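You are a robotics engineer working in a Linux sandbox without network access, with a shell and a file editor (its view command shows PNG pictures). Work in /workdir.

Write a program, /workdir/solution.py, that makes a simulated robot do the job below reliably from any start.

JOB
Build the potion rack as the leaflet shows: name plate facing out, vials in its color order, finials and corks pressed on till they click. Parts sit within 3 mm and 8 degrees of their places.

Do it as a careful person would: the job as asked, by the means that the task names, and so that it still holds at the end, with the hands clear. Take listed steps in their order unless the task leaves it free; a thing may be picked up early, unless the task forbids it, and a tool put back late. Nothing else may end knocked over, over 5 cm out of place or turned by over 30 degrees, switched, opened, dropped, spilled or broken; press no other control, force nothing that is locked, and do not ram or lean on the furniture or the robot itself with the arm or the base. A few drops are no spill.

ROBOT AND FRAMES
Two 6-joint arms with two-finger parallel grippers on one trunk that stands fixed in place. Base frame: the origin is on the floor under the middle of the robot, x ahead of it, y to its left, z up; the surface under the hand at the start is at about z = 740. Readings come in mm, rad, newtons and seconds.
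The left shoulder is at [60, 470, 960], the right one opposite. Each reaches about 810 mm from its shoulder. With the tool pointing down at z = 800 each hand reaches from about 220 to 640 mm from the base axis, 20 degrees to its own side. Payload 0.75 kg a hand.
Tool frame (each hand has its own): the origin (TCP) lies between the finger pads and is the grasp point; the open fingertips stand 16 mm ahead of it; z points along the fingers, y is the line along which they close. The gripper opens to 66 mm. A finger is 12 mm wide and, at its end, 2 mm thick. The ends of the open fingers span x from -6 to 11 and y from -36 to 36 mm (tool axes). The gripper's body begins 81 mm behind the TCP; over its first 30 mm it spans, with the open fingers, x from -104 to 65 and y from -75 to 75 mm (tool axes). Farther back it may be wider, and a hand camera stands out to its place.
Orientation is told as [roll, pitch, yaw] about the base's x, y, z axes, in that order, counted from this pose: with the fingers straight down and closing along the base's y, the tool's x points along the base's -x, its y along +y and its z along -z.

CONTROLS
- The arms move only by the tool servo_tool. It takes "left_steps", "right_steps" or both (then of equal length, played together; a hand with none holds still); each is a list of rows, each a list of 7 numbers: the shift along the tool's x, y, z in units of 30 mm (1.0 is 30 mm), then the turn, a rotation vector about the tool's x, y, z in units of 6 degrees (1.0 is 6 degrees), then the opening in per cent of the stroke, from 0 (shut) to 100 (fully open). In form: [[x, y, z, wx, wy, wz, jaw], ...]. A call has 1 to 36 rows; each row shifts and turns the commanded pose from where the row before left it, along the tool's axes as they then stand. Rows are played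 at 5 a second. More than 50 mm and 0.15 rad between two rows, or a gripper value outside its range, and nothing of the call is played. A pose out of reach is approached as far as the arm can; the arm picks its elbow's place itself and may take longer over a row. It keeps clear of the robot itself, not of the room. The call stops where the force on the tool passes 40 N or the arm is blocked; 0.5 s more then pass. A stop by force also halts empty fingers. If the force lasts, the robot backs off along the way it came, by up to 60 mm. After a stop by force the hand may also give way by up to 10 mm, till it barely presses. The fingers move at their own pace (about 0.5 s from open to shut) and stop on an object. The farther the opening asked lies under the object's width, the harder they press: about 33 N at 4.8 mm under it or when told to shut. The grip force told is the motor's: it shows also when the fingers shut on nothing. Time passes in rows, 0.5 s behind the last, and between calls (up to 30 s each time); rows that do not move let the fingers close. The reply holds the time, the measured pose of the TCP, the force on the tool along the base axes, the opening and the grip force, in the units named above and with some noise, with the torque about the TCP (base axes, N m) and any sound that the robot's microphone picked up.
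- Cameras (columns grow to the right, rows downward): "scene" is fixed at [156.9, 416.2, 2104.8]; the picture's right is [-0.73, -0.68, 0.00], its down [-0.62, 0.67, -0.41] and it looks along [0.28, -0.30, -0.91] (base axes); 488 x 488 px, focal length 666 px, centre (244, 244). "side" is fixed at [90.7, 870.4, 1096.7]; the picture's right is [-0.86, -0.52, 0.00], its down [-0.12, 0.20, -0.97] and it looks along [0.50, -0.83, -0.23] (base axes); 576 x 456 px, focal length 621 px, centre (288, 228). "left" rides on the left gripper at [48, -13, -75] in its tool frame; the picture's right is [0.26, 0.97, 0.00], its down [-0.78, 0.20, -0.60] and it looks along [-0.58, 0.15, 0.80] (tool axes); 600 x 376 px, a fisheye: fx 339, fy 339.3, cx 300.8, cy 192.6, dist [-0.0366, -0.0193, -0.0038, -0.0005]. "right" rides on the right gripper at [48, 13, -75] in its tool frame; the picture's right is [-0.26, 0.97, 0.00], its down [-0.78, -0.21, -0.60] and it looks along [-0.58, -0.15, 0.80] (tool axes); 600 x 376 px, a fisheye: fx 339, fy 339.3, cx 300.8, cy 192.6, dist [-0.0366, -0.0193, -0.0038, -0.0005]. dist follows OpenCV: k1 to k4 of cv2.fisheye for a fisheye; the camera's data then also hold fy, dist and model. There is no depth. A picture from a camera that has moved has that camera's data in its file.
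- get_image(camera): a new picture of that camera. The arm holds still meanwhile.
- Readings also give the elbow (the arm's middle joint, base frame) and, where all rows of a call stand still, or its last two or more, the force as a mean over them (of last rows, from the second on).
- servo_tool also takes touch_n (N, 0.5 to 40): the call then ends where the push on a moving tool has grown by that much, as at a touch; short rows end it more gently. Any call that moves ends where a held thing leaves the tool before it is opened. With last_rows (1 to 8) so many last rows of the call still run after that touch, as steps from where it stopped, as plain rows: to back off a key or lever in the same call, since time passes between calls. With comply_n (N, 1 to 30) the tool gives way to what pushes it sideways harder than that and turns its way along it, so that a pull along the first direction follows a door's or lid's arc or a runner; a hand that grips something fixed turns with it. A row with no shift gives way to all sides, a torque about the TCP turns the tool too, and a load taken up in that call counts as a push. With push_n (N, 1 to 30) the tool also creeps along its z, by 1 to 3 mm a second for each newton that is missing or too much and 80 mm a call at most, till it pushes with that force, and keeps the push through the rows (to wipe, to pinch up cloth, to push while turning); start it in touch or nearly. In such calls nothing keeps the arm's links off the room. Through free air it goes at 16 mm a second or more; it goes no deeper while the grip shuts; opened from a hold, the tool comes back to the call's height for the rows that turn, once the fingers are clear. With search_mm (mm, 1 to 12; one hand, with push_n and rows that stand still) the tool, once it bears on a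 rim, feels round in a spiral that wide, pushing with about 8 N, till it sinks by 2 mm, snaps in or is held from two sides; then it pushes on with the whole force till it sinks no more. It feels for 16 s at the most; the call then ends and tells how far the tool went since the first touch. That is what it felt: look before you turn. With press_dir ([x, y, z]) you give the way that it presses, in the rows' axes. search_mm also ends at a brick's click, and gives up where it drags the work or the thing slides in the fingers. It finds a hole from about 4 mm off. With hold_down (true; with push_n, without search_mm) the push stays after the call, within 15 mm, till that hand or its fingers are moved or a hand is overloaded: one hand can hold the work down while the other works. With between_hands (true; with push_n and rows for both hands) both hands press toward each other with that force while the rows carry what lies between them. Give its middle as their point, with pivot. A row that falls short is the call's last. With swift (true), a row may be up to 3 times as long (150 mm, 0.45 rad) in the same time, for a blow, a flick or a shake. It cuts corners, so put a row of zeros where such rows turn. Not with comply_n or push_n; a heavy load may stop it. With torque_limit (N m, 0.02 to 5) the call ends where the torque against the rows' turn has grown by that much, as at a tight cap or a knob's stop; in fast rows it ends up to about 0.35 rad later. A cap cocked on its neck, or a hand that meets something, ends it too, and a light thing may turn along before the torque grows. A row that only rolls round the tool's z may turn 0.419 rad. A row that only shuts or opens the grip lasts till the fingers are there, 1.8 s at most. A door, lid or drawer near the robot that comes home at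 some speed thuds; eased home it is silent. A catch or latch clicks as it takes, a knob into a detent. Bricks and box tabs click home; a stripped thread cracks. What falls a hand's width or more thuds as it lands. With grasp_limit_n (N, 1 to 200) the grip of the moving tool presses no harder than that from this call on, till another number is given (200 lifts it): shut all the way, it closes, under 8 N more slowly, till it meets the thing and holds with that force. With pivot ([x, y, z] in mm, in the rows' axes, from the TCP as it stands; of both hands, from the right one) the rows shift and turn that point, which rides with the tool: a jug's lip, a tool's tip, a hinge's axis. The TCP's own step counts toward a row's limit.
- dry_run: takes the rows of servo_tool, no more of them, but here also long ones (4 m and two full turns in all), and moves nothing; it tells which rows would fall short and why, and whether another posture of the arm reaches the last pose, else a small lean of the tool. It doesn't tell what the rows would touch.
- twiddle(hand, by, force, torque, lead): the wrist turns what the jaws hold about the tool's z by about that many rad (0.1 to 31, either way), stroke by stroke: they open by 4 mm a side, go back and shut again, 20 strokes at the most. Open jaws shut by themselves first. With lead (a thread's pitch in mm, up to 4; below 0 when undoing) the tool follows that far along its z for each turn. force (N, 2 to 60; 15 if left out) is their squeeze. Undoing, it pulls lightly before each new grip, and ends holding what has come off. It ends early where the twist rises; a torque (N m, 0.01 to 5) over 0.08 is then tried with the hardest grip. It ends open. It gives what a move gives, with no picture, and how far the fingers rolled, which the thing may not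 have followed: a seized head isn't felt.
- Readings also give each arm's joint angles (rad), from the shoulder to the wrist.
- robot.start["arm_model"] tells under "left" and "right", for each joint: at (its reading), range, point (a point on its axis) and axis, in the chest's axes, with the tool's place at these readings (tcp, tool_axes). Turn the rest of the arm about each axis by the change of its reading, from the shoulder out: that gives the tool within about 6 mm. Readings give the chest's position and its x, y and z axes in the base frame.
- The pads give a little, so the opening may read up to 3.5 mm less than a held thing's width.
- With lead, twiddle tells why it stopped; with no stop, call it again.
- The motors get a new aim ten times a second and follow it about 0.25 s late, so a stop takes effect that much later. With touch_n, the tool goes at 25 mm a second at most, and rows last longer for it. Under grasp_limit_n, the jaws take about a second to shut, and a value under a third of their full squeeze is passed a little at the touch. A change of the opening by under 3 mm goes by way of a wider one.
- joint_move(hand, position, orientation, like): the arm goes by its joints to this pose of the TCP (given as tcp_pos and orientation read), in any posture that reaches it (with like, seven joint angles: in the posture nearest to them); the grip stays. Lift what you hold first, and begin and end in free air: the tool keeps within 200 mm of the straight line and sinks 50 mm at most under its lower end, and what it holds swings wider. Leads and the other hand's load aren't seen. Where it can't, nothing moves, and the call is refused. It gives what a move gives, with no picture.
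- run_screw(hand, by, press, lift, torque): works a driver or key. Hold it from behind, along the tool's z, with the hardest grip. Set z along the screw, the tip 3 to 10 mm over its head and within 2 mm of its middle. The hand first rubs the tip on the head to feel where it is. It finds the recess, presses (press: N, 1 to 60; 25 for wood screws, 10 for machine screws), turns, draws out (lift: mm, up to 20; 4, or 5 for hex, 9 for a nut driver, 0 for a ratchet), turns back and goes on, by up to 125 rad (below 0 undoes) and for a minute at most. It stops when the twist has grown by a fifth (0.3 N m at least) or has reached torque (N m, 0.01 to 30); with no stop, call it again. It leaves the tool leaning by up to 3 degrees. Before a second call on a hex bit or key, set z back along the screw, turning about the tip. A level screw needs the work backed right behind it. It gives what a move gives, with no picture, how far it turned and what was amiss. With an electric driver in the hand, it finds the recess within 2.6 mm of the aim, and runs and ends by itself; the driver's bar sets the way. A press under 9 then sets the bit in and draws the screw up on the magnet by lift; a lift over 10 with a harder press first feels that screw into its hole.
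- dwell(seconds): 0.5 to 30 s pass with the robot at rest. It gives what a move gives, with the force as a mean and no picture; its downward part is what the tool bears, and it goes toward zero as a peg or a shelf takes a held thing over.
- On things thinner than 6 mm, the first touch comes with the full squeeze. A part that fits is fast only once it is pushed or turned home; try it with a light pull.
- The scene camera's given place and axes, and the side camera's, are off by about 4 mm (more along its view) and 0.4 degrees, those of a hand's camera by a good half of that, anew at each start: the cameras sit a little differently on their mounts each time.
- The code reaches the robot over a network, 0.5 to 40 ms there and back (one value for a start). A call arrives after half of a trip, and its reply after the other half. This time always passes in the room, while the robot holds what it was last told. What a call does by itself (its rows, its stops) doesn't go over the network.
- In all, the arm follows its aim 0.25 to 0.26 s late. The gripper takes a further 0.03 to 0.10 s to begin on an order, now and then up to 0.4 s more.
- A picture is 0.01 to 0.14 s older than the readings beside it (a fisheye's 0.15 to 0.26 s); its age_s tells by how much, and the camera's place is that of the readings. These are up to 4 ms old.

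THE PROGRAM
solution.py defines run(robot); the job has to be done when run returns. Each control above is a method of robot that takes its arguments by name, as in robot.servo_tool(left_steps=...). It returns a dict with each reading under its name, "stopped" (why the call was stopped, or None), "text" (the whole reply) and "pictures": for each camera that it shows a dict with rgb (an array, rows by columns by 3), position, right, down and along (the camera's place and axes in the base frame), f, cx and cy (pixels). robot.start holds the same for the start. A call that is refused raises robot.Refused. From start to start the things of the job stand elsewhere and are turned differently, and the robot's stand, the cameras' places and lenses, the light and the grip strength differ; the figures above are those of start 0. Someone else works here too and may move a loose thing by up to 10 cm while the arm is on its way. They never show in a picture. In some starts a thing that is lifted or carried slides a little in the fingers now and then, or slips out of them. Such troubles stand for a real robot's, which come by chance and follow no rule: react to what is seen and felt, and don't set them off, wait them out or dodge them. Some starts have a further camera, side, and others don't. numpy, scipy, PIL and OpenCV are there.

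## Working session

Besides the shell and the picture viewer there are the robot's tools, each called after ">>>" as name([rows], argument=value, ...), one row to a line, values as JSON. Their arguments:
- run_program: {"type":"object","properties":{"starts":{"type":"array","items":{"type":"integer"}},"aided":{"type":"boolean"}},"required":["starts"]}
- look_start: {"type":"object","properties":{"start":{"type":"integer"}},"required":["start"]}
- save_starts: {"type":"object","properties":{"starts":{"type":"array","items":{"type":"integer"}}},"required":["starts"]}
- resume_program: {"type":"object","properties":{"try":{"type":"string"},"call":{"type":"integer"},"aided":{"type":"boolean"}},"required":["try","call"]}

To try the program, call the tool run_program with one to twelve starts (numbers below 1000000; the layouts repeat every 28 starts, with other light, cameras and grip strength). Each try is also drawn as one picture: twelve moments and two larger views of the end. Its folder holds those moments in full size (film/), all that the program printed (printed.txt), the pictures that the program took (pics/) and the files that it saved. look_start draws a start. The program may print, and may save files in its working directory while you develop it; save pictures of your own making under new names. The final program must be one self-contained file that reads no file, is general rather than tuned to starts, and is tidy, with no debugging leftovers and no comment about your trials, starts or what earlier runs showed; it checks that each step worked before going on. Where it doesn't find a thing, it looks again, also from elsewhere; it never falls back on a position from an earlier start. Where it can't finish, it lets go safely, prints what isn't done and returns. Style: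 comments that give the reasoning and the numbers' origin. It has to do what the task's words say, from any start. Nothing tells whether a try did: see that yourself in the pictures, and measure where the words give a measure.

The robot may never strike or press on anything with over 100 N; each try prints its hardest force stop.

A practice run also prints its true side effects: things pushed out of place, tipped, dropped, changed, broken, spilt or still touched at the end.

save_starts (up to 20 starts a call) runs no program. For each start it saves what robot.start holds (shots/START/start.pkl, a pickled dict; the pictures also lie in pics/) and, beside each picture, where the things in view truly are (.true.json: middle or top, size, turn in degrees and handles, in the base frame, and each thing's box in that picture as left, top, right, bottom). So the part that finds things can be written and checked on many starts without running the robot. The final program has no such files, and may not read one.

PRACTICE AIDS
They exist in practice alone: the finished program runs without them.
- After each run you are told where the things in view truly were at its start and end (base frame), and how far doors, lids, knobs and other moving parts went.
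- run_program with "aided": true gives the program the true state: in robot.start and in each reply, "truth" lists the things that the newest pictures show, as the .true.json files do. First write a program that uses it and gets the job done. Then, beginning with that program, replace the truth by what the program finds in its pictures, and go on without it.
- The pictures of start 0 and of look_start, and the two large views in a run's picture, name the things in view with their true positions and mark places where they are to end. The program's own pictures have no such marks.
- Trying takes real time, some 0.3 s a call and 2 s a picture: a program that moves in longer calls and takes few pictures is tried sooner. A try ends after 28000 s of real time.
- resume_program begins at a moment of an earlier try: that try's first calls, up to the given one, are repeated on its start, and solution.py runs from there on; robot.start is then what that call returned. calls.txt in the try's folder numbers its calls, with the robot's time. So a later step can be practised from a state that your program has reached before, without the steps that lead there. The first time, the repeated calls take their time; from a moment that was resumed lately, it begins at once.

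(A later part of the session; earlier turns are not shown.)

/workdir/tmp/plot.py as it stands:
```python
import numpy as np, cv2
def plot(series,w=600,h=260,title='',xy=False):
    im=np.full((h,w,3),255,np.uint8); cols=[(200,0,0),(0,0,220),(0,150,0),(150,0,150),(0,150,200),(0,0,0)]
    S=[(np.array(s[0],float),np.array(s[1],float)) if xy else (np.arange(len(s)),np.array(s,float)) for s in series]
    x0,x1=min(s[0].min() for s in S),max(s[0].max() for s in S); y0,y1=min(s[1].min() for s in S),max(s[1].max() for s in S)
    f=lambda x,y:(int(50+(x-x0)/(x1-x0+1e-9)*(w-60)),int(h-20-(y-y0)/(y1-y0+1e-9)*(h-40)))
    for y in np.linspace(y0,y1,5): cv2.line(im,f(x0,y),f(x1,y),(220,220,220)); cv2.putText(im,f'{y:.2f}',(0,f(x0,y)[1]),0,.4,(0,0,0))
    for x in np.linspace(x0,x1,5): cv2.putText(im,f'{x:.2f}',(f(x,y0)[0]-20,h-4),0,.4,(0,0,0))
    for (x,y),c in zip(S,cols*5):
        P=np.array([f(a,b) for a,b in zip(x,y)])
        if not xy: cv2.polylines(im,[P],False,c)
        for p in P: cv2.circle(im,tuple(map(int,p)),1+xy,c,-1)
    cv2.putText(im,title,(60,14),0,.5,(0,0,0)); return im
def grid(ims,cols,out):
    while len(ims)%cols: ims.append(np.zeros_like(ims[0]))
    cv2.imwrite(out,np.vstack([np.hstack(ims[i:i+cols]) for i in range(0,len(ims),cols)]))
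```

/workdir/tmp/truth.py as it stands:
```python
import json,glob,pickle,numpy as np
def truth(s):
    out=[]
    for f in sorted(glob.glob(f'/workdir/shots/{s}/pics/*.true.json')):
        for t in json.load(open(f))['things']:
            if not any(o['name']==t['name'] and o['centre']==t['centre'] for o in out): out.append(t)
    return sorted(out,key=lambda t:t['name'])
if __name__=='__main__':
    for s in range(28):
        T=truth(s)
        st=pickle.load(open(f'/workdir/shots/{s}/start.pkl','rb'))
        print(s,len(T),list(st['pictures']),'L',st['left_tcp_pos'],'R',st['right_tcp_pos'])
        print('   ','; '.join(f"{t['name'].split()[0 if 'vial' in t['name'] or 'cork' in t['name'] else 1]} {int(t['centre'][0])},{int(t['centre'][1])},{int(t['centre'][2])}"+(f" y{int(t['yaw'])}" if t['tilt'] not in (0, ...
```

```bash
cd /workdir && cat src/30_vision.py src/35_find.py
```

```text
# ---------------------------------------------------------------------------------------------
# Pictures, and fitting known shapes to their edges
# ---------------------------------------------------------------------------------------------

def interpolate(image, pixels):
    flat = pixels.reshape(len(pixels), -1, 2).astype(np.float32)
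    return cv2.remap(image, flat, None, cv2.INTER_LINEAR, borderMode=cv2.BORDER_REPLICATE).reshape(
        *pixels.shape[:-1], -1)


class View:
    """A picture with its lens; T is the camera's pose (x right, y down, z along the view)."""

    def __init__(self, picture):
        self.rgb = picture['rgb'].astype(np.float32)
        u, _, vt = np.linalg.svd(np.array([picture['right'], picture['down'], picture['along']], float).T)
        self.T = pose(picture['position'], u @ vt)
        self.focal = np.array([picture['f'], picture.get('fy', picture['f'])])
        self.middle = np.array([picture['cx'], picture['cy']]) - 0.5     # to array indices
        self.size = np.array(self.rgb.shape[1::-1])
        self.angles = np.linspace(0, 1.35, 2000)                         # off the axis, past any corner
        self.radii = np.tan(self.angles)
        if picture.get('model') == 'fisheye':
            self.radii = self.angles * np.polyval([*picture['dist'][::-1], 1], self.angles ** 2)
        self.own = []       # the hand's own fingers and load, which hide things

    @property
    def eye(self):
        return self.T[:3, 3]

    def colours(self):
        return Colours(self)

    def moved(self, M):
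        other = copy.copy(self)
        other.T, other.own = M @ self.T, [t.at(M @ t.T) for t in self.own]
        return other

    def project(self, points):
        c = apply(inverse(self.T), points)
        r = norm(c[..., :2]) + 1e-9
        scale = np.interp(np.arctan2(r, c[..., 2]), self.angles, self.radii) / r
        return c[..., :2] * scale[..., None] * self.focal + self.middle

    def rays(self, pixels):
        m = (pixels - self.middle) / self.focal
        r = norm(m) + 1e-9
        a = np.interp(r, self.radii, self.angles)
        return np.concatenate([m * (np.sin(a) / r)[..., None], np.cos(a)[..., None]], -1) @ self.T[:3, :3].T

    def inside(self, pixels, border=3):
        """Within the picture, whose corners are black from 340 px off its middle."""
        return ((pixels > border) & (pixels < self.size - 1 - border)).all(-1) & (norm(pixels - self.middle) < 335)

    def sample(self, pixels):
        return interpolate(self.rgb, pixels)

    def balance(self, things):
        """Undo the exposure and the colour cast, by the mat, or by the table if no mat is in view."""
        pixels = np.mgrid[4:self.size[0]:8, 4:self.size[1]:8].reshape(2, -1).T.astype(float)
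        expected, seen = trace([*things, *self.own], self.eye, self.rays(pixels))[1], self.sample(pixels)
        warmth = np.log((seen[:, 0] + 1) / (seen[:, 2] + 1))
        for colour, plausible in ((MAT.lit, warmth < 0.25), (TABLE.lit, warmth > 0.3)):
            shown = (norm(expected - colour) < 1) & plausible & (seen[:, 1] > 80)
            if shown.sum() > 25:
                self.rgb = self.rgb * (colour / np.median(seen[shown], 0)).astype(np.float32)
                return


def probe(view, movers, scenery, pivot, reach):
    """Look across each visible edge of the movers for the change of colour that belongs there.

    Returns for each edge point: how it moves (px) with the movers' shift and turn, and how well
    the picture fits (about 1 for a full edge) at every half pixel up to `reach` to both sides.
    """
    samples = []
    for thing in movers:
        for shape in thing.looks:
            s = shape.edges(apply(inverse(thing.T), view.eye))
            samples.append(np.c_[apply(thing.T, s[:, :3]), s[:, 3:] @ thing.T[:3, :3].T])
    samples = np.vstack(samples)
    samples = samples[view.inside(view.project(samples[:, :3]))]
    things = [*movers, *scenery, *view.own]
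    sight = samples[:, :3] - view.eye
    samples = samples[trace(things, view.eye, unit(sight))[0] > norm(sight) - 2]
    points, pixels = samples[:, :3], view.project(samples[:, :3])
    # Samples that crowd into the same two pixels would count the same evidence again.
    first = np.unique(np.rint(pixels / 2) @ (1, 1000), return_index=True)[1]
    points, pixels = points[first], pixels[first]
    along = unit(view.project(points + 0.1 * samples[first, 3:]) - pixels)
    across = np.c_[-along[:, 1], along[:, 0]]
    sides = pixels + np.array([-2.2, -0.3, 0.3, 2.2])[:, None, None] * across
    _, colours, which = trace(things, view.eye, view.rays(sides.reshape(-1, 2)))
    colours, which = colours.reshape(4, -1, 3), which.reshape(4, -1)
    step = colours[2] - colours[1]
    # Keep edges that are strong, the more so if only the shading makes them, and that stand alone:
    # the lens blurs two within 2 px into one.
    keep = norm(step) > np.where(which[1] == which[2], 48, 25)
    keep &= np.maximum(norm(colours[0] - colours[1]), norm(colours[2] - colours[3])) < 0.4 * norm(step)
    points, pixels, along, across, step = (a[keep] for a in (points, pixels, along, across, step))
    offsets = np.arange(-reach - 1, reach + 1.1, 0.5)
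    if not keep.any():
        return np.zeros((0, 6)), np.zeros((0, len(offsets) - 4)), np.zeros(0), pixels
    path = pixels[:, None] + offsets[:, None] * across[:, None]
    seen = sum(view.sample(path + side * along[:, None]) for side in (-1.2, 0, 1.2)) / 3
    change = seen[:, 4:] - seen[:, :-4]
    match = np.einsum('ijk,ik->ij', change, unit(step))
    match *= np.clip((match / (norm(change) + 2) - 0.4) * 5, 0, 1) * view.inside(path[:, 2:-2], 1)
    # The blur leaves about half of a step within 2 px; shadows dim both sides alike.
    light = np.clip(seen.mean((1, 2)) / colours[1:3, keep].mean((0, 2)), 0.4, 1)
    match /= (0.5 * np.minimum(norm(step), 110) * light)[:, None]
    gradient = np.stack([((view.project(points + 0.05 * e) - pixels) * across).sum(1) / 0.05 for e in np.eye(3)], 1)
    # Edges show 0.18 px inside their darker side.
    bias = -0.18 * np.sign(step.sum(1))
    return np.c_[gradient, np.cross(points - pivot, gradient)], match, bias, pixels


class Fit:
    """The motion of the movers that best explains the edges in the views.

    cov is how far they may be off, as shift and turn about the pivot. Afterwards M is the motion,
    share the part of the edge points that were found, and info what the edges tell of the pose.
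    """

    def __init__(self, views, movers, scenery, pivot, cov):
        self.views, self.movers, self.scenery, self.pivot = views, movers, scenery, np.asarray(pivot, float)
        self.cov, self.prior = cov, np.linalg.inv(cov)
        self.step, self.info, self.share, self.count = np.zeros(6), np.zeros((6, 6)), 0.0, 0
        slopes = self.look(1)[0]
        if len(slopes) < 6:
            return
        doubt = np.percentile(norm(slopes @ np.linalg.cholesky(cov)), 80)
        reach = 2.5 * doubt
        while reach > 4:
            self.search(int(min(reach, 70)) + 2, reach / (2.5 * doubt))
            reach = min(reach, 70) / 3
        for window in (2.0, 1.2, 1.0):
            self.refine(window)

    @property
    def M(self):
        return motion(self.step, self.pivot)

    def look(self, reach):
        moved = [t.at(self.M @ t.T) for t in self.movers]
        found = [probe(v, moved, self.scenery, self.pivot + self.step[:3], reach) for v in self.views]
        return [np.concatenate(column) for column in zip(*found)]

    def search(self, reach, scale):
        """A random search that narrows round its best poses, on ever less blurred matches."""
        slopes, match = self.look(reach)[:2]
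        if len(slopes) < 6:
            return
        rng = np.random.default_rng(0)
        some = rng.permutation(len(slopes))[:350]
        slopes, match = slopes[some].astype(np.float32), np.minimum(match[some], 0.7).astype(np.float32)
        root = np.linalg.cholesky(self.cov).T * scale
        trials = np.vstack([np.zeros(6), rng.standard_normal((int(60 * reach), 6)) @ root])
        for blur in np.maximum(reach / np.array([5, 8, 13, 20]), 1):
            soft = cv2.GaussianBlur(cv2.dilate(match, np.ones((1, int(blur) | 1), np.uint8)), (0, 1), blur)
            soft[:, [0, -1]] = 0
            index = np.clip(2 * (trials.astype(np.float32) @ slopes.T + reach) + 0.5, 0, soft.shape[1] - 1)
            total = trials + self.step
            score = (soft[np.arange(len(soft)), index.astype(int)].sum(1)
                     - 0.002 * len(soft) * ((total @ self.prior) * total).sum(1))
            best = trials[np.argsort(-score)[:30]]
            noise = rng.standard_normal((600, 30)) @ (best - best.mean(0)) / 9 + rng.standard_normal((600, 6)) @ root / 20
            trials = np.vstack([best, best[rng.integers(0, 30, 600)] + noise])
        self.step = self.step + trials[0]

    def refine(self, window):
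        """Least squares on the nearest strong edge of each point, with strays weighted down."""
        slopes, match, bias, self.pixels = self.look(5)
        if len(slopes) < 6:
            self.share = self.count = 0
            return
        offsets = np.arange(-4.5, 4.6, 0.5)
        left, mid, right = match[:, :-2], match[:, 1:-1], match[:, 2:]
        peaks = np.where((mid >= left) & (mid > right) & (mid > 0.15), np.minimum(mid, 1), 0)
        i, j = np.arange(len(mid)), (peaks * np.exp(-0.5 * (offsets / (1.5 * window)) ** 2)).argmax(1)
        bend = np.minimum(left[i, j] - 2 * mid[i, j] + right[i, j], -1e-6)
        gap = offsets[j] + np.clip(0.25 * (left[i, j] - right[i, j]) / bend, -0.5, 0.5) - bias
        change = np.zeros(6)
        for _ in range(6):
            # Neighbouring points err alike, so each counts as if it were good to 1 px only.
            weight = np.minimum(2 * peaks[i, j], 1) / (1 + ((gap - slopes @ change) / window) ** 2) ** 2
            self.info = slopes.T @ (weight[:, None] * slopes)
            change = np.linalg.solve(self.info + self.prior, slopes.T @ (weight * gap) - self.prior @ self.step)
        self.step = self.step + change
        self.found = (peaks[i, j] > 0) & (abs(gap - slopes @ change) < 1.2)
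        self.count, self.share = int(self.found.sum()), float(self.found.mean())


def find_board(picture):
    """The robot's base frame in the world, from a fixed camera; None if the board isn't seen.

    Seen from straight above, the blue-grey mat with its wooden bars is a pattern that the warm
    table has nowhere else. That is matched at every turn, and then the edges are fitted.
    """
    view, cell = View(picture), 5.0

    def plan(x, y):
        return np.stack([*np.meshgrid(np.arange(*x, cell), np.arange(*y, cell), indexing='ij')], -1)

    places = plan((100, 1000), (-700, 700))
    seen = view.sample(view.project(np.dstack([places, np.full(places.shape[:2], MAT_Z)])))
    cold = np.log((seen[..., 2] + 5) / (seen[..., 0] + 5))
    cold = np.where(seen.mean(-1) > 60, cold, -0.35)         # the dark arms tell nothing
    patch, matches = plan((-250, 251), (-400, 401)), []
    for yaw in np.arange(-30, 31, 3) * DEG:
        points = np.c_[patch.reshape(-1, 2), np.full(patch[..., 0].size, MAT_Z - 0.5)] @ rot_z(yaw)
        mat = WORK_MAT.distance(points) < 0
        for thing in (BASE, RAIL, *HOLDERS):
            low, high = apply(thing.T, thing.shapes[0].corners[[0, 2]])[:, :2]
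            mat &= ~((points[:, :2] > low) & (points[:, :2] < high)).all(1)
        score = cv2.matchTemplate(cold.astype(np.float32), mat.reshape(patch.shape[:2]).astype(np.float32),
                                  cv2.TM_CCOEFF_NORMED)
        i, j = np.unravel_index(score.argmax(), score.shape)
        matches.append((score[i, j], yaw, *(places[i, j] - patch[0, 0])))
    _, yaw, x, y = max(matches)
    base = inverse(pose((x, y, 0), rot_z(yaw)))
    view = view.moved(base)
    view.balance([*FIXTURES, BASE])
    fit = Fit([view], [*FIXTURES, BASE], [RAIL], (0, 0, MAT_Z), spread((12, 12, 0), (0, 0, 2 * DEG)))
    return inverse(fit.M) @ base if fit.share > 0.3 else None


# ---------------------------------------------------------------------------------------------
# Finding loose parts by their colours
# ---------------------------------------------------------------------------------------------

class Colours:
    """A view at half its resolution, to weigh where it shows a material that nothing known explains."""

    def __init__(self, view):
        self.tints = tint(cv2.resize(view.rgb, None, fx=0.5, fy=0.5, interpolation=cv2.INTER_AREA))
        self.rays = view.rays(np.indices(self.tints.shape[:2])[::-1].reshape(2, -1).T * 2 + 0.5).astype(np.float32)
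        self.eye, self.own, self.known = view.eye, view.own, {}

    def likelihood(self, material):
        if material not in self.known:
            self.known[material] = material.likelihood(self.tints)
        return self.known[material]

    def drawn(self, thing):
        """The pixels that show a thing, how far it is there, and whether dark (a shaded side, a hole)."""
        if thing not in self.known:
            depth, colour, _ = trace([thing], self.eye, self.rays)
            pixels = np.nonzero(np.isfinite(depth))[0]
            dark = (colour[pixels].sum(1) < 260) & isinstance(thing.looks[0], Block)
            self.known[thing] = pixels, depth[pixels].astype(np.float32), dark
        return self.known[thing]

    def evidence(self, material, things):
        """Per pixel: +1 for the material to -1 against it, and the distance to the known things."""
        materials = [CLUTTER, *(thing.material for thing in (*things, *self.own))]
        layers = np.zeros((3, len(self.rays)), np.float32) + np.float32([[5000], [0], [0]])
        for index, (pixels, depth, dark) in enumerate(map(self.drawn, (*things, *self.own)), 1):
            front = depth < layers[0, pixels]
            layers[:, pixels[front]] = depth[front], dark[front], np.full(front.sum(), index)
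        depth, dark, which = layers.reshape(3, *self.tints.shape[:2])
        which = which.astype(int)
        shown = {m: np.array([n is m for n in materials], np.float32)[which] for m in materials}
        shown[DARK_WOOD] = np.maximum(shown.get(DARK_WOOD, 0), dark)
        known = sum(cv2.dilate(where, np.ones((3, 3))) * self.likelihood(m) for m, where in shown.items())
        other = sum(0.15 * self.likelihood(m) for m in (CLUTTER, *POTIONS.values()) if m is not material)
        own = self.likelihood(material)
        own, known, other = np.array([own, known, other]) / (own + known + other)
        # At a thing's border the colours mix; such pixels speak neither for it nor against it.
        value = own - known - other * (1 - cv2.dilate(own, np.ones((3, 3))))
        # The leaflet has the kit's own colours printed on it.
        return np.dstack([np.minimum(value, 1 - 0.8 * shown.get(PAPER, 0)), cv2.erode(depth, np.ones((2, 2)))])


@functools.cache
def outlines(shape, count=60):
    """For each 6 degrees between a lathe's axis and the eye: points that evenly cover its outline,
    with the eye towards +x, and that outline's area."""
    middle, size = shape.corners.mean(0), norm(np.ptp(shape.corners, axis=0))
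    scatter = (np.outer(np.arange(4000), (0.754878, 0.569840)) % 1 - 0.5) * size
    points, areas = [], []
    for R in map(rot_y, np.arange(0, 181, 6) * DEG):
        eye = middle + 2000 * R[:, 2]
        rays = unit(middle + scatter @ R[:, :2].T - eye)
        depth = shape.hit(eye, rays, UP)[0]
        hits = np.nonzero(np.isfinite(depth))[0]
        points.append(eye + rays[hits[:count]] * depth[hits[:count], None])
        areas.append(size ** 2 * len(hits) / len(rays))
    return np.array(points), np.array(areas)


def resting_height(part, centres, axes, middle, things):
    """The height of a round part's point `middle` when the part is let down onto the fixtures."""
    z, r = part.shapes[0].profile[1:-1].T
    rims = centres[..., None, :] + (z - middle[2])[:, None] * axes[..., None, :]
    return centres[..., 2] + (ground(rims, things) + r * norm(axes[..., None, :2]) - rims[..., 2]).max(-1)


class Hunt:
    """Looks for one kind of round part in some views, in front of the known things."""

    def __init__(self, part, views, things):
        self.part, self.things = part, things
        self.views = [(view, view.colours.evidence(part.material, things)) for view in views]
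        self.look = part.looks[0]
        self.middle = self.look.corners.mean(0)

    @staticmethod
    def weigh(view, evidence, points):
        """The evidence at these points, and its weight: none where hidden, less from afar."""
        pixels, distance = view.project(points), norm(points - view.eye)
        value, depth = np.moveaxis(interpolate(evidence, (pixels - 0.5) / 2), -1, 0)
        return value, (view.inside(pixels) & (depth > distance - 8)) * np.minimum((250 / distance) ** 2, 1.5)

    def support(self, centres, axes, views=None):
        """For each pose: the area (mm^2) that speaks for it less that against it, and the sum of both."""
        points, areas = outlines(self.look)
        total = np.zeros((2, len(centres)))
        for view, evidence in views or self.views:
            sight = unit(view.eye - centres)
            index = np.arccos(np.clip((sight * axes).sum(1), -1, 1)) / (6 * DEG)
            side = unit(np.cross(axes, sight) + 1e-9)
            frames = np.stack([np.cross(side, axes), side, axes], 1)
            value, weight = self.weigh(view, evidence,
                                       centres[:, None] + (points[np.rint(index).astype(int)] - self.middle) @ frames)
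            total += np.interp(index, np.arange(len(areas)), areas) * (np.array([value, abs(value)]) * weight).mean(2)
        return total

    def agreement(self, thing):
        """From +1, where all that is seen of the thing has its colour, to -1; and how many views' worth is seen."""
        gain, seen = self.support(apply(thing.T, [self.middle]), thing.axis[None])[:, 0]
        return gain / (seen + 1e-9), seen / outlines(self.look)[1].mean()

    def seeds(self, count, around=None, within=np.inf):
        """The most promising places, on the ground or (for tall parts) a little over it."""
        places = np.stack(np.meshgrid(np.arange(TABLE_EDGE, 300, 4), np.arange(-520, 521, 4), indexing='ij'), -1)
        floor = ground(places, self.things)
        scores, layers = [], [np.dstack([places, floor + h]) for h in {12, max(12, self.middle[2])}]
        for points in layers:
            value, weight = np.moveaxis([self.weigh(*view, points) for view in self.views], 1, 0)
            scores.append(cv2.GaussianBlur((value * weight).sum(0) / (weight.sum(0) + 0.4), (0, 0), 1))
        score, points = np.max(scores, 0), np.choose(np.argmax(scores, 0)[..., None], layers)
        score[norm(places - (0 if around is None else around[:2])) > within] = -1
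        peaks = (score == cv2.dilate(score, np.ones((7, 7)))) & (score > 0)
        points = points[peaks][np.argsort(-score[peaks])]
        return points[np.min([thing.distance(points) for thing in self.things], 0) > 2][:count]

    def pose_near(self, seed):
        """The best pose near a place, with its score: chains of random steps climb from several guesses.
        The first chain stays upright and the second on its head."""
        rng, length = np.random.default_rng(0), np.ptp(self.look.corners[:, 2])
        views = sorted(self.views, key=lambda view: -self.weigh(*view, seed + 15 * np.eye(3))[1].sum())[:6]

        def score(centres, axes):
            """Lifts the poses out of the ground. One that floats counts for less: it has to lie on some part."""
            rest = resting_height(self.part, centres, axes, self.middle, self.things)
            centres[..., 2] = np.maximum(centres[..., 2], rest - 0.5)
            gain, seen = self.support(centres.reshape(-1, 3), axes.reshape(-1, 3), views).reshape(2, *rest.shape)
            # A slanting pose bends to the picture's flaws, so it has to be clearly better than a standing one.
            return gain - seen * (0.04 * np.clip(centres[..., 2] - rest - 1, 0, 6) + 0.06 * (axes[..., 2] < 1))

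        axes = unit(rng.standard_normal((400, 3)) * (1, 1, 0.6))
        centres = seed + axes * rng.uniform(-0.4, 0.4, (400, 1)) * length + rng.normal(0, 2.5, (400, 3))
        centres[::2, 2] = TABLE_Z
        best = np.argsort(-score(centres, axes))[:5]
        centres, axes = np.vstack([seed, seed, centres[best]]), np.vstack([UP, -UP, axes[best]])
        for turn, size in enumerate(np.geomspace(4, 0.4, 12)):
            noise = rng.standard_normal((2, len(axes), 24, 3)) * size * np.linspace(0, 1.3, 24)[:, None]
            trials, leans = centres[:, None] + noise[0], unit(axes[:, None] + noise[1] * 2.5 / length)
            trials[:2, :, 2], leans[:2] = TABLE_Z, np.array([[UP], [-UP]])
            scores = score(trials, leans)
            pick = np.arange(len(axes)), scores.argmax(1)
            centres, axes, scores = trials[pick], leans[pick], scores[pick]
            if turn == 4:       # the worst free chain goes on from the best one, end for end
                worst, top = 2 + scores[2:].argmin(), 2 + scores[2:].argmax()
                centres[worst], axes[worst] = centres[top], -axes[top]
        scores[1] += 0.05 * abs(scores[1]) if self.part.kind == 'cork' else -np.inf
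        k = scores.argmax()
        R = turn_onto(UP, axes[k])
        thing = self.part.at(pose(centres[k] + 0.5 * (k < 2) * UP - R @ self.middle, R))
        return scores[k], self.neck_up(thing) if thing.kind in POTIONS and k > 1 else thing

    def neck_up(self, vial):
        """The potion looks the same from both ends. The clear neck is the end that is higher,
        that isn't inside something else, and that shows greener than what lies beside it."""
        other = vial.at(vial.T @ pose(2 * self.middle, rot_y(np.pi)))
        votes = []
        for thing in (vial, other):
            neck, sums = apply(thing.T, np.outer(np.linspace(72, 86, 8), UP)), np.zeros(2)
            for view, evidence in self.views:
                side = unit(np.cross(thing.axis, view.eye - neck[0]))
                points = neck[:, None] + np.outer((-19, -16, -7, -3, 3, 7, 16, 19), side)
                warmth = tint(view.sample(view.project(points)))[..., 0]
                weight = self.weigh(view, evidence, points)[1].min() * norm(np.cross(thing.axis, unit(view.eye - neck[0])))
                beside = [np.median(warmth[:, :2]), np.median(warmth[:, 6:])]
                if abs(beside[0] - beside[1]) < 0.04:
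                    sums += weight * np.array([np.clip(np.mean(beside) - np.median(warmth[:, 2:6]), -0.05, 0.08), 1])
            room = min(t.distance(neck).min() for t in self.things)
            votes.append(sums[0] / (sums[1] + 0.5) / 0.02 + 6 * thing.axis[2] + 0.4 * min(room - 5, 0))
        return (vial, other)[np.argmax(votes)]


def sharpened(thing, views, things):
    """The thing with its pose fitted to the edges in the views; one that stands stays standing."""
    stands = abs(thing.axis[2]) > 0.9999
    fit = Fit(views, [thing], things, thing.centre,
              spread((1.5, 1.5, 0), 0) if stands else spread(1.2, 1.5 / thing.radius))
    return thing.at(fit.M @ thing.T) if fit.share > 0.4 else thing


def find_parts(wanted, views, things, around=None, within=np.inf):
    """As many of the wanted round parts as the views clearly show, besides the known things."""
    found = []
    for part, count in collections.Counter(wanted).items():
        hunt = Hunt(part, views, [*things, *found])
        guesses = sorted(map(hunt.pose_near, hunt.seeds(count + 2, around, within)), key=lambda guess: -guess[0])
        for _, thing in guesses:
            # What is taken explains its pixels, so that they can't count for a second guess.
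            agreement, seen = hunt.agreement(thing)
            apart = all(t.distance(thing.centre) > 3 for t in hunt.things)
            if count and apart and agreement > 0.2 and seen > 0.5:
                near = sorted(views, key=lambda view: -Hunt.weigh(view, dict(hunt.views)[view], thing.centre[None])[1])
                found.append(sharpened(thing, near[:3], hunt.things))
                hunt, count = Hunt(part, views, [*things, *found]), count - 1
    return found


def find_leaflet(views):
    """The leaflet's pose: its margin is white, and the table just in front of it and beside it is not."""
    rim = np.array([(0, y, 3) for y in range(-200, 201, 20)]
                   + [(0, y, z) for y in (-206, 206) for z in range(10, 200, 15)], float)
    beyond = np.where(rim[:, 2:] > 5, rim * (1, 219 / 206, 1), rim - (8, 0, 4))
    rng, best = np.random.default_rng(0), np.zeros((1, 3))
    maps = [(view, view.colours.evidence(PAPER, [*FIXTURES, BASE, *BASKETS])) for view in views]
    for size in np.geomspace(1, 0.03, 9):
        trials = best[rng.integers(0, len(best), 500)] + size * rng.standard_normal((500, 3)) * (30, 50, 8 * DEG)
        poses = [motion(np.r_[x, y, 0, 0, 0, yaw], LEAFLET.T[:3, 3]) @ LEAFLET.T for x, y, yaw in trials]
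        score = 0
        for sign, points in ((1, rim), (-1, beyond)):
            points = np.array([apply(T, points) for T in poses])
            for view in maps:
                value, weight = Hunt.weigh(*view, points)
                score += sign * (value * (weight > 0)).sum(1)
        best = trials[np.argsort(-score)[:15]]
    return LEAFLET.at(poses[score.argmax()])
```

```bash
cd /workdir && cat tmp/fitview.py tmp/lib.py tmp/t41.py; ls runs | tail -20; ls runs/014_start3 runs/014_start3/film | head -50
```

```text
exec(open('/workdir/tmp/lib.py').read())
def unpickle(f):
    f=open(f,'rb')
    while True:
        try: yield pickle.load(f)
        except (EOFError,pickle.UnpicklingError): return
def rundir(r): return glob.glob(f'/workdir/runs/{r}*')[0]
def thing_of(kind,T,opening=66):
    K={**KINDS,'bar':BASE,'leaflet':LEAFLET,'trunk':TRUNK,'limb':LIMB}
    return (fingers(opening) if kind=='fingers' else hand(round(opening)) if kind=='hand' else K[kind]).at(T)
@functools.cache
def picmap(r):
    N=[e['n'] for e in unpickle(rundir(r)+'/calls.pkl') if e['name']=='get_image']; P=sorted((f for f in glob.glob(rundir(r)+'/pics/*.png') if '/000_' not in f),key=lambda f:int(f.split('/')[-1].split('_')[0]))
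    if len(N)!=len(P): print('pics',len(N),len(P))
    return dict(zip(N[::-1],P[::-1]))
def picfile(r,n): return picmap(r)[n]
def view_of(r,d,things=()):
    f=picfile(r,d['n']); p=json.load(open(f[:-3]+'json')); p['rgb']=cv2.imread(f)[...,::-1]
    v=View(p); v.T=d['T']; v.own=[thing_of(k,T,d['opening']) for k,T in d['own']]; v.n=d['n']; v.side=d['side']; v.balance([*FIXTURES,*things]); return v
def fit_of(r,k):
    d=list(unpickle(rundir(r)+'/fits.pkl'))[k]; op=min(d['openings'])
    sc=[*FIXTURES,*BASKETS,*[thing_of(*t,op) for t in d['scenery']]]
    return [view_of(r,v,sc) for v in d['views']],[thing_of(*t) for t in d['movers']],sc,d['pivot'],d['cov'],d['step']
def tiles(r,k,half=55,px=400,refit=True):
    V,M,S,p,cov,step=fit_of(r,k); f=Fit(V,M,S,p,cov); out=[]
    if not refit: f.step=step
    c=apply(f.M,M[0].centre)
    for v in V:
        im,proj=crop(v,c,half,px); im=(255*(im/255)**.8).astype(np.uint8)
        g=copy.copy(f); g.views=[v]; keep=f.step.copy(); g.refine(1.0)
        if hasattr(g,'found'):
            P=v.eye+v.rays(g.pixels)*100
            for q,ok in zip(proj(P),g.found): cv2.circle(im,tuple(np.rint(q).astype(int)),1,(0,255,0) if ok else (0,0,255),-1)
        cv2.putText(im,f'#{k} {v.n}{v.side[0]} {g.share:.2f}',(3,14),0,.45,(0,255,255)); out.append(im)
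    return out
def sheet(T,cols=4):
    T=T+[np.zeros_like(T[0])]*(-len(T)%cols); return np.vstack([np.hstack(T[i:i+cols]) for i in range(0,len(T),cols)])
if __name__=='__main__':
    T=[t for k in sys.argv[3:] for t in tiles(sys.argv[1],int(k),float(sys.argv[2]))]; cv2.imwrite('/workdir/tmp/a.png',sheet(T,min(4,len(T))))
import glob,pickle,sys,time,json
for _f in sorted(glob.glob('/workdir/src/*.py')): exec(compile(open(_f).read(),_f,'exec'))
np.set_printoptions(precision=2,suppress=True,linewidth=200)
sys.path.append('/workdir/tmp')
from plot import plot,grid
from truth import truth
def start(s): return pickle.load(open(f'/workdir/shots/{s}/start.pkl','rb'))
def origin(s): r=[t for t in truth(s%28) if t['name']=='rack rail'][0]['centre']; return np.array([r[0]-120,r[1]-25,0.])
def read_pose(r,h): return pose(r[h+'_tcp_pos'],Rotation.from_euler('xyz',r[h+'_orientation']).as_matrix()@np.diag([-1.,1,-1]))
def draw(v,fits=(),sc=1,box=None,gamma=1,text=None):
    x0,y0,x1,y1=box or (0,0,*v.size)
    M=np.array([[sc,0,(0.5-x0)*sc-.5],[0,sc,(0.5-y0)*sc-.5]],np.float32)
    im=cv2.warpAffine((255*(np.clip(v.rgb,0,255)/255)**gamma).astype(np.uint8),M,(int((x1-x0)*sc),int((y1-y0)*sc)),flags=cv2.INTER_CUBIC)
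    for f in fits:
        if hasattr(f,'found'):
            for q,g in zip(f.pixels,f.found): cv2.circle(im,tuple(np.rint((q+.5-(x0,y0))*sc-.5).astype(int)),1,(0,255,0) if g else(255,0,0),-1)
    if text: cv2.putText(im,text,(3,14),0,.45,(0,0,0),3);cv2.putText(im,text,(3,14),0,.45,(255,255,0))
    return im[...,::-1].copy()
def load(run):
    d=pickle.load(open(glob.glob(f'/workdir/runs/{run}*/log.pkl')[0],'rb')); V=[]
    for e in d['views']:
        v=View.__new__(View); v.__dict__.update(e); v.rgb=e['rgb'].astype(np.float32); v.size=np.array(v.rgb.shape[1::-1]); v.angles=np.linspace(0,1.35,2000)
        v.own=[fingers(e['opening']).at(T) for k,T in e['own'] if k=='fingers']; V.append(v)
    return d['log'],V
def crop(v,c,half=50,px=400,R=None):
    "a pinhole view at c, upright in the world"
    z=unit(np.array(c)-v.eye); x=unit(np.cross(z,UP if R is None else R)); y=np.cross(z,x); g=(np.arange(px)+.5-px/2)*2*half/px
    P=np.array(c)+g[None,:,None]*x+g[:,None,None]*y
    im=cv2.remap(v.rgb,v.project(P).astype(np.float32),None,cv2.INTER_CUBIC)
    def proj(X): d=np.asarray(X)-v.eye; d=d*(norm(np.array(c)-v.eye)/(d@z))[...,None]; return np.stack([d@x,d@y],-1)*px/2/half+px/2-.5
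    return np.clip(im,0,255).astype(np.uint8)[...,::-1].copy(),proj
KINDS={t.kind:t for t in(RAIL,PLATE,POST,FINIAL,STOPPER,*VIALS.values())}
def overlay(v,things,sc=1,box=None,gamma=.8,text=None,col=(0,255,255)):
    im=draw(v,sc=sc,box=box,gamma=gamma,text=text); x0,y0=(box or (0,0))[:2]
    for t in things:
        for s in t.looks:
            e=s.edges(apply(inverse(t.T),v.eye))
            if not len(e): continue
            P=apply(t.T,e[:,:3]); P=P[trace([t],v.eye,unit(P-v.eye))[0]>norm(P-v.eye)-1.5]
            for q in v.project(P): cv2.circle(im,tuple(np.rint((q+.5-(x0,y0))*sc-.5).astype(int)),0 if sc<1.5 else 1,col,-1)
    return im
SURVEYS=(28,29,30,33,35,37,44,46,47,48,49,55)
def kind_of(name): return [k for k in KINDS if k in name.split()][0]
def true_things(s):
    "upright/inverted parts as Things (tilted ones get .odd)"
    out=[]
    for t in truth(s%28):
        k=KINDS[kind_of(t['name'])]; c=np.array(t['centre'])-origin(s)
        if k.kind in('rail','plate'): th=k.at(k.T)
        else:
            R=rot_y(np.pi if t['tilt']==180 else 0); th=k.at(pose(c-R@k.middle,R))
        th.odd=5<t['tilt']<175; th.tilt=t['tilt']; out.append(th)
    return out
# plan whole jobs offline on surveyed layouts
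exec(open('tmp/lib.py').read()); exec(open('dev/hooks.py').read())
class Fake:
    def __init__(s,st): s.start=st
def offline(s):
    st=start(s%28); cell=Cell(Fake(st),pose(-origin(s))); found=pickle.load(open(f'tmp/found{s}.pkl','rb'))
    cell.furniture.append(LEAFLET.at(found[0][1])); cell.loose+=[ROUND[k].at(T) for k,T in found[1:]]; cell.lost=[]
    return cell
for s in map(int,sys.argv[1:]):
    cell=offline(s); t00=time.time(); out=[]
    for name,seats in STEPS.items():
        free=list(seats); kind=seats[0].part.kind
        for _ in range(20):
            if not free: break
            t=time.time()
            try: leg=_plan(cell,[p for p in cell.loose if p.kind==kind],free)
            except Setback as e: out.append(f'   !! {e}'); break
            out.append(f'  {leg.part.kind:7s}{fmt(leg.part.centre):22s} T{angle_between(leg.part.axis,UP)/DEG:3.0f} {leg.arm.side[0]} c{leg.cost:4.1f} {tilt_of(leg.pick).split("] ")[1]:10s} -> {tilt_of(leg.put):32s} {"SEAT" if leg.site.seat else "T%d"%(angle_between(leg.site.part.axis,UP)/DEG)} {time.time()-t:.1f}s')
            cell.loose.remove(leg.part)
            if leg.site.seat: cell.built.append(leg.site.part); free=[f for f in free if f is not leg.site.seat]
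            else: cell.loose.append(leg.site.part)
    print(s,origin(s),len(out),'legs %.0fs'%(time.time()-t00)); print('\n'.join(out))
011_start29
011_start30
011_start33
011_start35
011_start37
011_start44
011_start46
011_start47
011_start48
011_start49
011_start55
012_start4
013_start11
013_start3
013_start4
013_start6
014_start11
014_start3
014_start4
014_start6
runs/014_start3:
calls.pkl
calls.txt
film
film.png
fits.pkl
log.txt
pics
printed.txt
solution.py
states.pkl
views.pkl

runs/014_start3/film:
00_0s.png
01_43s.png
02_93s.png
03_140s.png
04_197s.png
05_278s.png
06_349s.png
07_485s.png
08_668s.png
09_830s.png
10_975s.png
11_1121s.png
```

```bash
cd /workdir && for s in 3 4 6 11; do echo "--- $s"; grep -v "  look" runs/014_start$s/log.txt | grep "PLAN\|dip\|left \[\|gripped\|stuck\|SETB\|TEXT\| at " | cut -c1-190 | awk '/PLAN rail/{c++} c<2' | head -50; done
```

```text
--- 3
  30    52 == PLAN plate [90.0 -205.0 771.0] tilt 0 right cost 0.5 pick [90.0 -210.2 787.9] h90 t14 put [-40.0 -5.3 795.4] h89 t15 SEAT 0.0s
  33    73 at [0.0 -0.9 0.6 | -0.2 0.2 -0.3]
  34    74 gripped 3.60
  44    93 dip [-1.1 -0.5 -3.2 | 2.3 8.2 0.1] [-2.6 -1.6 2.5] True
  56   107 left [1.0 -1.4 -1.3 | -0.4 -1.3 0.2] rack [-0.2 -0.4 -0.0 | 0.0 0.0 -0.0] fit#3 [55, 56] share 0.77 n 64 [0.3 -1.4 -1.8 | -0.2 -1.2 0.4]
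  56   107 == PLAN post [-108.9 340.4 773.0] tilt 0 left cost 0.0 pick [-106.9 342.6 781.0] h-108 t0 put [2.6 120.3 799.0] h101 t0 SEAT 0.4s
  59   119 at [1.1 1.1 -0.2 | 0.3 -0.2 0.3]
  60   120 gripped 18.00
  70   142 dip [-1.5 2.0 -4.9 | 0.8 0.6 -5.1] [-1.5 0.9 1.5] True
  79   150 left [-0.2 0.2 -0.6 | 0.5 -0.1 -0.0] rack [-0.1 -0.4 -0.0 | 0.0 0.0 0.1] fit#7 [78, 79] share 0.65 n 111 [0.2 -1.0 -0.7 | 1.3 -0.0 0.0]
  79   150 == PLAN post [173.7 309.3 773.0] tilt 0 left cost 2.2 pick [172.0 310.1 781.3] h-25 t29 put [-1.1 -120.9 799.3] h-51 t29 SEAT 0.1s
  82   157 at [0.3 -1.3 0.7 | -0.0 -0.3 -0.2]
  83   158 gripped 18.20
  96   181 dip [-0.4 0.1 -4.4 | 0.2 0.5 1.0] [-2.8 4.2 1.7] True
 106   190 left [0.8 0.8 -1.1 | 0.6 -0.8 -0.0] rack [-0.4 0.6 -0.0 | 0.0 0.0 -0.2] fit#11 [105, 106] share 0.68 n 136 [0.4 0.4 -0.4 | 0.6 -0.5 0.0]
 106   190 == PLAN rail [120.0 25.0 765.0] tilt 0 left cost 1.7 pick [114.8 46.5 774.4] h0 t14 put [-5.5 22.1 819.4] h0 t14 SEAT 0.1s
 109   200 at [-0.8 -0.3 -0.8 | 0.1 0.2 -0.0]
 110   201 gripped 18.60
 110   201 !! SETBACK the rail was not caught
 149   278 !! SETBACK a rail is missing
 186   353 !! SETBACK a rail is missing
 223   429 !! SETBACK a rail is missing
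 260   503 !! SETBACK a rail is missing
 297   579 !! SETBACK a rail is missing
 334   656 !! SETBACK a rail is missing
 371   732 !! SETBACK a rail is missing
 408   808 !! SETBACK a rail is missing
 445   884 !! SETBACK a rail is missing
 482   959 !! SETBACK a rail is missing
 519  1034 !! SETBACK a rail is missing
--- 4
  30    50 == PLAN plate [90.0 -205.0 771.0] tilt 0 right cost 1.2 pick [90.0 -211.2 787.2] h90 t22 put [-39.9 -6.4 794.7] h89 t22 SEAT 0.0s
  36    74 at [-0.8 -0.5 0.3 | 0.3 0.3 0.2]
  37    75 gripped 3.70
  46    92 dip [-0.4 -1.5 -3.4 | -3.8 -7.0 0.1] [-1.9 -2.2 4.0] True
  57   106 left [1.0 1.2 -0.5 | -0.9 -1.5 0.5] rack [-0.5 0.2 -0.0 | 0.0 0.0 0.0] fit#3 [56, 57] share 0.73 n 37 [-0.3 1.6 -0.6 | -0.9 -1.3 0.5]
  57   106 == PLAN post [-119.2 -58.8 784.0] tilt 0 left cost 0.0 pick [-117.3 -56.5 792.0] h-108 t0 put [-1.0 125.2 799.0] h140 t0 SEAT 0.4s
  64   122 at [0.2 0.4 -2.2 | -0.0 -0.0 -0.0]
  65   123 gripped 18.40
  79   143 stuck [-0.2 -0.3 -0.8 | 0.2 -0.3 -3.5] [0.4 0.8 2.8]
  80   145 dip [-0.6 0.1 -2.7 | 0.3 -0.3 -3.7] [0.6 -0.3 1.6] True
  90   154 left [-0.2 -0.1 -0.4 | 0.0 -0.5 0.0] rack [0.0 0.8 -0.0 | -0.0 0.0 0.3] fit#7 [89, 90] share 0.81 n 134 [0.0 -0.4 -0.4 | -1.1 -1.6 -0.0]
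  90   154 == PLAN post [218.8 279.2 773.0] tilt 0 left cost 3.3 pick [210.9 278.6 777.3] h4 t37 put [-5.2 -116.0 795.3] h-41 t37 SEAT 0.1s
  95   171 at [0.7 -0.4 -0.2 | 0.3 0.1 0.7]
  96   172 gripped 18.20
 106   191 stuck [0.5 -0.7 -1.6 | 0.5 -0.2 -1.4] [-4.0 4.8 5.4]
 107   193 dip [-0.5 0.8 -6.3 | 1.0 0.2 -1.6] [-4.4 5.1 1.8] True
 117   203 left [1.6 1.6 -1.9 | 0.5 0.1 -0.0] rack [-1.0 0.6 -0.0 | 0.0 0.0 0.2] fit#11 [116, 117] share 0.77 n 92 [0.9 0.9 -1.4 | 1.0 0.1 0.0]
 117   203 == PLAN post [1.0 -120.1 789.1] tilt 0 right cost 0.0 pick [1.3 -123.2 797.1] h95 t0 put [-1.7 -124.2 799.0] h169 t0 SEAT 0.1s
 122   221 at [0.5 -0.8 1.0 | -0.1 0.1 -0.3]
 123   222 gripped 18.30
 130   235 stuck [-0.7 0.4 -1.0 | -0.0 0.6 0.0] [-4.9 -3.6 6.0]
 131   237 dip [-0.7 0.4 -1.0 | 0.0 0.7 -0.1] [-3.8 -3.1 7.7] False
 143   249 dip [-1.0 -1.7 -7.2 | -0.6 1.0 -5.1] [-1.9 -1.1 1.9] True
 152   256 left [2.0 -1.6 -1.6 | -0.6 -2.1 0.0] rack [-1.6 0.5 -0.0 | -0.0 0.0 -0.1] fit#16 [151, 152] share 0.64 n 106 [0.6 -0.8 -0.8 | -0.1 -2.8 0.0]
 152   256 == PLAN post [-0.9 -122.7 789.4] tilt 2 right cost 0.0 pick [-4.1 -121.7 797.3] h-17 t2 put [-4.6 -122.1 799.0] h-162 t0 SEAT 0.1s
 159   287 at [-0.0 1.0 0.3 | 0.2 0.1 -0.3]
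 160   288 gripped 17.90
 168   302 stuck [-0.4 -1.2 -1.7 | -0.0 0.3 -5.8] [-5.0 -4.2 4.4]
 169   304 dip [1.8 -0.4 -2.0 | 0.1 0.1 -6.0] [0.8 0.7 9.1] True
 184   320 left [0.6 -2.4 -1.0 | -2.7 -1.0 0.0] rack [-1.8 0.1 -0.0 | 0.0 0.0 -0.4] fit#21 [183, 184] share 0.62 n 91 [-0.1 -0.4 -0.5 | -2.3 -2.0 0.0]
 184   320 == PLAN post [-2.5 -122.8 789.9] tilt 2 right cost 0.0 pick [-3.8 -119.7 797.8] h-68 t2 put [-3.5 -124.8 799.0] h175 t0 SEAT 0.1s
 191   338 at [-1.7 -1.2 -4.8 | 0.1 0.3 -0.2]
 192   338 gripped 18.10
 202   368 stuck [-0.1 -0.4 2.4 | -0.4 0.0 -4.4] [-2.6 -1.2 7.2]
 203   369 dip [-0.2 -0.2 2.4 | -0.4 0.2 -4.5] [-4.6 -4.8 6.7] False
 212   379 stuck [0.8 1.4 -0.5 | -0.4 -0.6 5.0] [-4.7 -4.1 3.4]
 213   380 dip [1.2 1.8 -0.6 | -0.6 -0.7 5.0] [-5.1 -5.6 5.5] False
 218   385 stuck [-0.3 -0.6 -0.6 | -0.9 0.4 -1.8] [-0.9 -0.8 1.8]
 219   387 dip [-0.5 -0.7 -3.1 | -0.9 0.6 -1.5] [2.0 1.2 1.5] True
 228   395 left [-0.5 0.1 -1.0 | -0.1 0.4 0.0] rack [-3.9 -0.6 -0.0 | 0.0 0.0 -0.9] fit#27 [227, 228] share 0.71 n 120 [-0.1 0.2 -1.4 | -0.0 0.3 0.0]
 228   395 == PLAN rail [120.0 25.0 765.0] tilt 0 left cost 3.7 pick [112.9 46.5 776.8] h0 t29 put [-10.7 21.0 821.8] h0 t29 SEAT 0.1s
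 234   411 at [-0.1 -0.6 -1.1 | 0.1 0.1 0.6]
 235   412 gripped 19.60
 235   412 !! SETBACK the rail was not caught
 273   480 !! SETBACK a rail is missing
 274   488 TEXT heard: thud
 310   553 !! SETBACK a rail is missing
 347   626 !! SETBACK a rail is missing
 384   700 !! SETBACK a rail is missing
 421   773 !! SETBACK a rail is missing
--- 6
  30    50 == PLAN plate [90.0 -205.0 771.0] tilt 0 right cost 2.9 pick [90.0 -203.2 789.3] h90 t7 put [-40.0 1.7 796.8] h89 t7 SEAT 0.0s
  33    70 at [-1.3 1.1 1.0 | 0.3 0.2 0.2]
  34    71 gripped 3.90
  43    87 dip [0.3 -1.4 -2.6 | -4.4 -6.0 0.3] [-2.7 -3.8 2.9] True
  67   110 left [0.3 0.0 -0.2 | 0.2 -1.2 0.3] rack [0.6 0.9 -0.0 | 0.0 0.0 -0.2] fit#6 [66, 67] share 0.81 n 109 [-0.1 0.0 0.1 | 0.2 -0.7 0.3]
  67   110 == PLAN post [-145.3 109.4 784.0] tilt 0 right cost 0.1 pick [-146.0 105.3 791.5] h79 t7 put [-3.7 -119.9 798.5] h-16 t7 SEAT 0.3s
  73   128 at [-0.2 -1.3 -1.3 | -0.7 0.2 0.1]
  74   129 gripped 18.00
  82   151 stuck [-0.5 -0.0 -1.6 | -0.1 0.4 -0.1] [-3.6 -2.8 6.8]
  83   153 dip [-0.1 0.1 -1.9 | -0.1 0.5 -0.2] [0.8 0.7 7.5] False
  94   162 left [1.4 -2.9 -2.3 | -0.1 1.1 0.0] rack [0.2 -0.2 -0.0 | 0.0 0.0 -0.4] fit#11 [93, 94] share 0.58 n 73 [-1.1 2.0 0.9 | 0.5 -2.3 -0.0]
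  94   162 == PLAN post [1.4 -125.1 788.7] tilt 1 right cost 0.0 pick [4.5 -124.8 796.6] h-175 t1 put [0.9 -124.7 799.0] h110 t0 SEAT 0.3s
  99   179 at [0.9 0.8 0.4 | 0.2 0.2 0.2]
 100   180 gripped 18.40
 107   194 stuck [-0.1 -0.0 -1.1 | -0.2 0.3 0.0] [-2.4 -1.9 1.1]
 108   196 dip [-1.1 2.9 -2.6 | 0.0 0.6 0.2] [-2.0 -2.6 7.6] True
 120   209 stuck [0.8 0.4 -1.5 | 0.3 -0.0 -1.4] [-5.6 -4.3 5.4]
 121   211 dip [-0.3 -0.7 -6.6 | -0.0 0.3 -1.7] [2.0 1.3 1.7] True
 131   220 left [-0.1 0.1 -0.5 | 0.4 0.5 0.0] rack [0.6 -0.4 -0.0 | 0.0 0.0 -0.4] fit#16 [130, 131] share 0.62 n 120 [-0.2 -0.0 -0.3 | -0.5 -0.3 0.0]
 131   220 == PLAN post [-186.1 232.3 773.0] tilt 0 left cost 1.1 pick [-190.1 227.6 779.2] h49 t22 put [-1.6 127.1 797.2] h-61 t22 SEAT 0.1s
 134   228 at [0.2 -0.4 -0.8 | -0.2 0.2 0.1]
 135   229 gripped 18.10
 143   254 stuck [-0.0 -0.7 -0.5 | 0.1 0.2 0.1] [-7.1 4.8 7.7]
 144   256 dip [0.3 -0.8 -0.5 | -0.1 0.2 0.0] [-1.8 1.9 8.1] False
 153   264 stuck [0.5 -1.2 -0.4 | -0.1 0.5 0.1] [-6.7 6.4 6.3]
 154   266 dip [0.8 -1.4 -0.4 | -0.2 0.6 0.3] [-3.8 2.5 7.9] False
 159   271 dip [-0.2 0.4 -2.2 | -0.1 0.8 2.2] [0.6 -0.9 2.0] True
 168   278 left [1.4 2.1 -1.6 | 0.8 -0.4 -0.0] rack [1.3 -0.6 -0.0 | 0.0 0.0 -0.3] fit#22 [167, 168] share 0.78 n 114 [0.8 2.1 -1.9 | -0.3 -1.0 -0.0]
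 168   278 == PLAN post [3.1 123.0 789.4] tilt 0 left cost 1.1 pick [2.9 129.1 795.6] h-88 t21 put [-1.0 126.9 797.2] h-62 t22 SEAT 0.1s
 171   285 at [-0.1 -0.1 0.1 | 0.1 -0.1 0.1]
 172   286 gripped 18.20
 186   302 stuck [0.8 0.2 -0.8 | 0.1 0.4 1.1] [-6.4 6.2 3.3]
 187   304 dip [0.9 -0.2 -1.2 | -0.0 0.5 1.1] [0.4 -0.4 4.6] False
 192   308 dip [-1.3 0.9 -5.1 | 0.5 0.4 -0.4] [-3.2 2.5 2.6] True
 201   316 left [0.6 0.3 0.8 | 3.4 -1.5 -0.0] rack [0.8 -0.1 -0.0 | 0.0 0.0 0.1] fit#27 [200, 201] share 0.72 n 120 [-0.4 -1.5 0.6 | 3.0 -1.2 0.0]
 201   316 !! SETBACK no way to bring the rail to its place
 203   319 !! SETBACK no way to bring the rail to its place
 205   321 !! SETBACK no way to bring the rail to its place
 207   323 !! SETBACK no way to bring the rail to its place
 209   326 !! SETBACK no way to bring the rail to its place
 211   328 !! SETBACK no way to bring the rail to its place
 213   330 !! SETBACK no way to bring the rail to its place
 215   332 !! SETBACK no way to bring the rail to its place
 217   335 !! SETBACK no way to bring the rail to its place
 219   337 !! SETBACK no way to bring the rail to its place
 221   339 !! SETBACK no way to bring the rail to its place
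 223   342 !! SETBACK no way to bring the rail to its place
--- 11
  30    50 == PLAN plate [90.0 -205.0 771.0] tilt 0 right cost 0.0 pick [90.0 -208.0 789.0] h0 t0 put [-39.9 -3.2 796.5] h107 t0 SEAT 0.0s
  33    71 at [0.7 0.2 0.9 | -0.2 0.2 -0.3]
  34    72 gripped 3.90
  43    89 dip [-0.2 -0.6 -4.6 | -4.4 -6.5 0.5] [-1.8 -2.1 6.6] True
  52    97 left [0.8 0.0 -0.2 | -0.0 -0.8 0.3] rack [-0.5 0.4 -0.0 | 0.0 0.0 0.1] fit#3 [51, 52] share 0.88 n 149 [0.1 -0.2 -0.1 | 0.1 -0.6 0.1]
  52    97 == PLAN post [-120.9 212.1 784.0] tilt 0 left cost 0.1 pick [-123.6 208.9 791.5] h49 t7 put [-4.8 123.4 798.5] h-14 t7 SEAT 0.3s
  55   105 at [-0.3 0.5 -0.7 | 0.2 0.2 0.0]
  56   106 gripped 18.10
  68   131 dip [-1.2 2.6 -6.5 | 1.0 0.9 -0.8] [-4.9 4.8 1.6] True
  78   140 left [0.2 -0.5 -0.5 | -0.4 0.2 0.0] rack [-0.0 0.1 -0.0 | 0.0 0.0 0.1] fit#7 [77, 78] share 0.62 n 102 [-0.4 -1.1 -0.6 | 0.2 -0.4 0.0]
  78   140 == PLAN post [62.7 14.2 784.0] tilt 0 right cost 1.1 pick [57.8 12.5 790.9] h19 t14 put [-5.1 -121.4 797.9] h-5 t14 SEAT 0.1s
  85   159 at [-0.4 -0.5 -2.7 | -0.6 0.4 -0.2]
  86   160 gripped 18.00
  95   175 stuck [0.9 0.3 0.6 | -1.0 0.7 3.2] [-2.6 -1.3 4.9]
  96   177 dip [-1.3 0.9 -3.8 | -1.2 1.1 3.4] [-1.6 -1.9 1.9] True
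 107   191 left [0.2 2.2 0.7 | -0.9 0.6 0.0] rack [-0.2 -0.1 -0.0 | -0.0 0.0 -0.1] fit#11 [106, 107] share 0.50 n 20 [1.1 0.9 0.0 | -0.8 0.0 0.0]
 107   191 == PLAN post [0.2 -119.3 791.7] tilt 1 right cost 0.0 pick [1.9 -116.7 799.6] h-122 t1 put [2.6 -121.7 799.0] h-165 t0 SEAT 0.1s
 111   204 at [-0.5 0.7 -0.6 | 0.0 0.0 0.1]
 112   205 gripped 18.10
 122   222 dip [-1.4 -0.7 -4.8 | -0.3 1.4 6.7] [-0.4 0.2 2.2] True
 131   230 left [1.1 -3.6 -1.5 | -4.3 -0.7 0.0] rack [-0.2 -0.4 -0.0 | 0.0 0.0 -0.1] fit#15 [130, 131] share 0.67 n 107 [0.2 -1.2 -1.3 | -3.3 -1.7 0.1]
 131   230 == PLAN post [0.2 -123.5 789.4] tilt 4 right cost 0.0 pick [-0.3 -120.0 797.1] h-80 t4 put [2.1 -124.0 799.0] h131 t0 SEAT 0.1s
 136   245 at [-0.1 -0.4 -1.5 | 0.1 -0.1 0.1]
 137   246 gripped 18.30
 150   272 dip [-0.3 -0.5 -3.4 | -0.2 0.8 0.5] [1.1 0.3 1.4] True
 160   280 left [-0.1 -0.2 -0.5 | 0.5 0.0 -0.0] rack [-0.1 -0.4 -0.0 | 0.0 0.0 -0.1] fit#19 [159, 160] share 0.79 n 137 [0.1 0.6 -0.5 | -0.4 -0.9 -0.0]
 160   280 == PLAN rail [120.0 25.0 765.0] tilt 0 right cost 5.3 pick [116.5 3.5 775.3] h0 t39 put [-3.6 -21.9 820.3] h0 t39 SEAT 0.1s
 164   291 at [-0.0 0.6 0.2 | -0.2 0.1 0.3]
 165   292 gripped 20.40
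 165   292 !! SETBACK the rail was not caught
```

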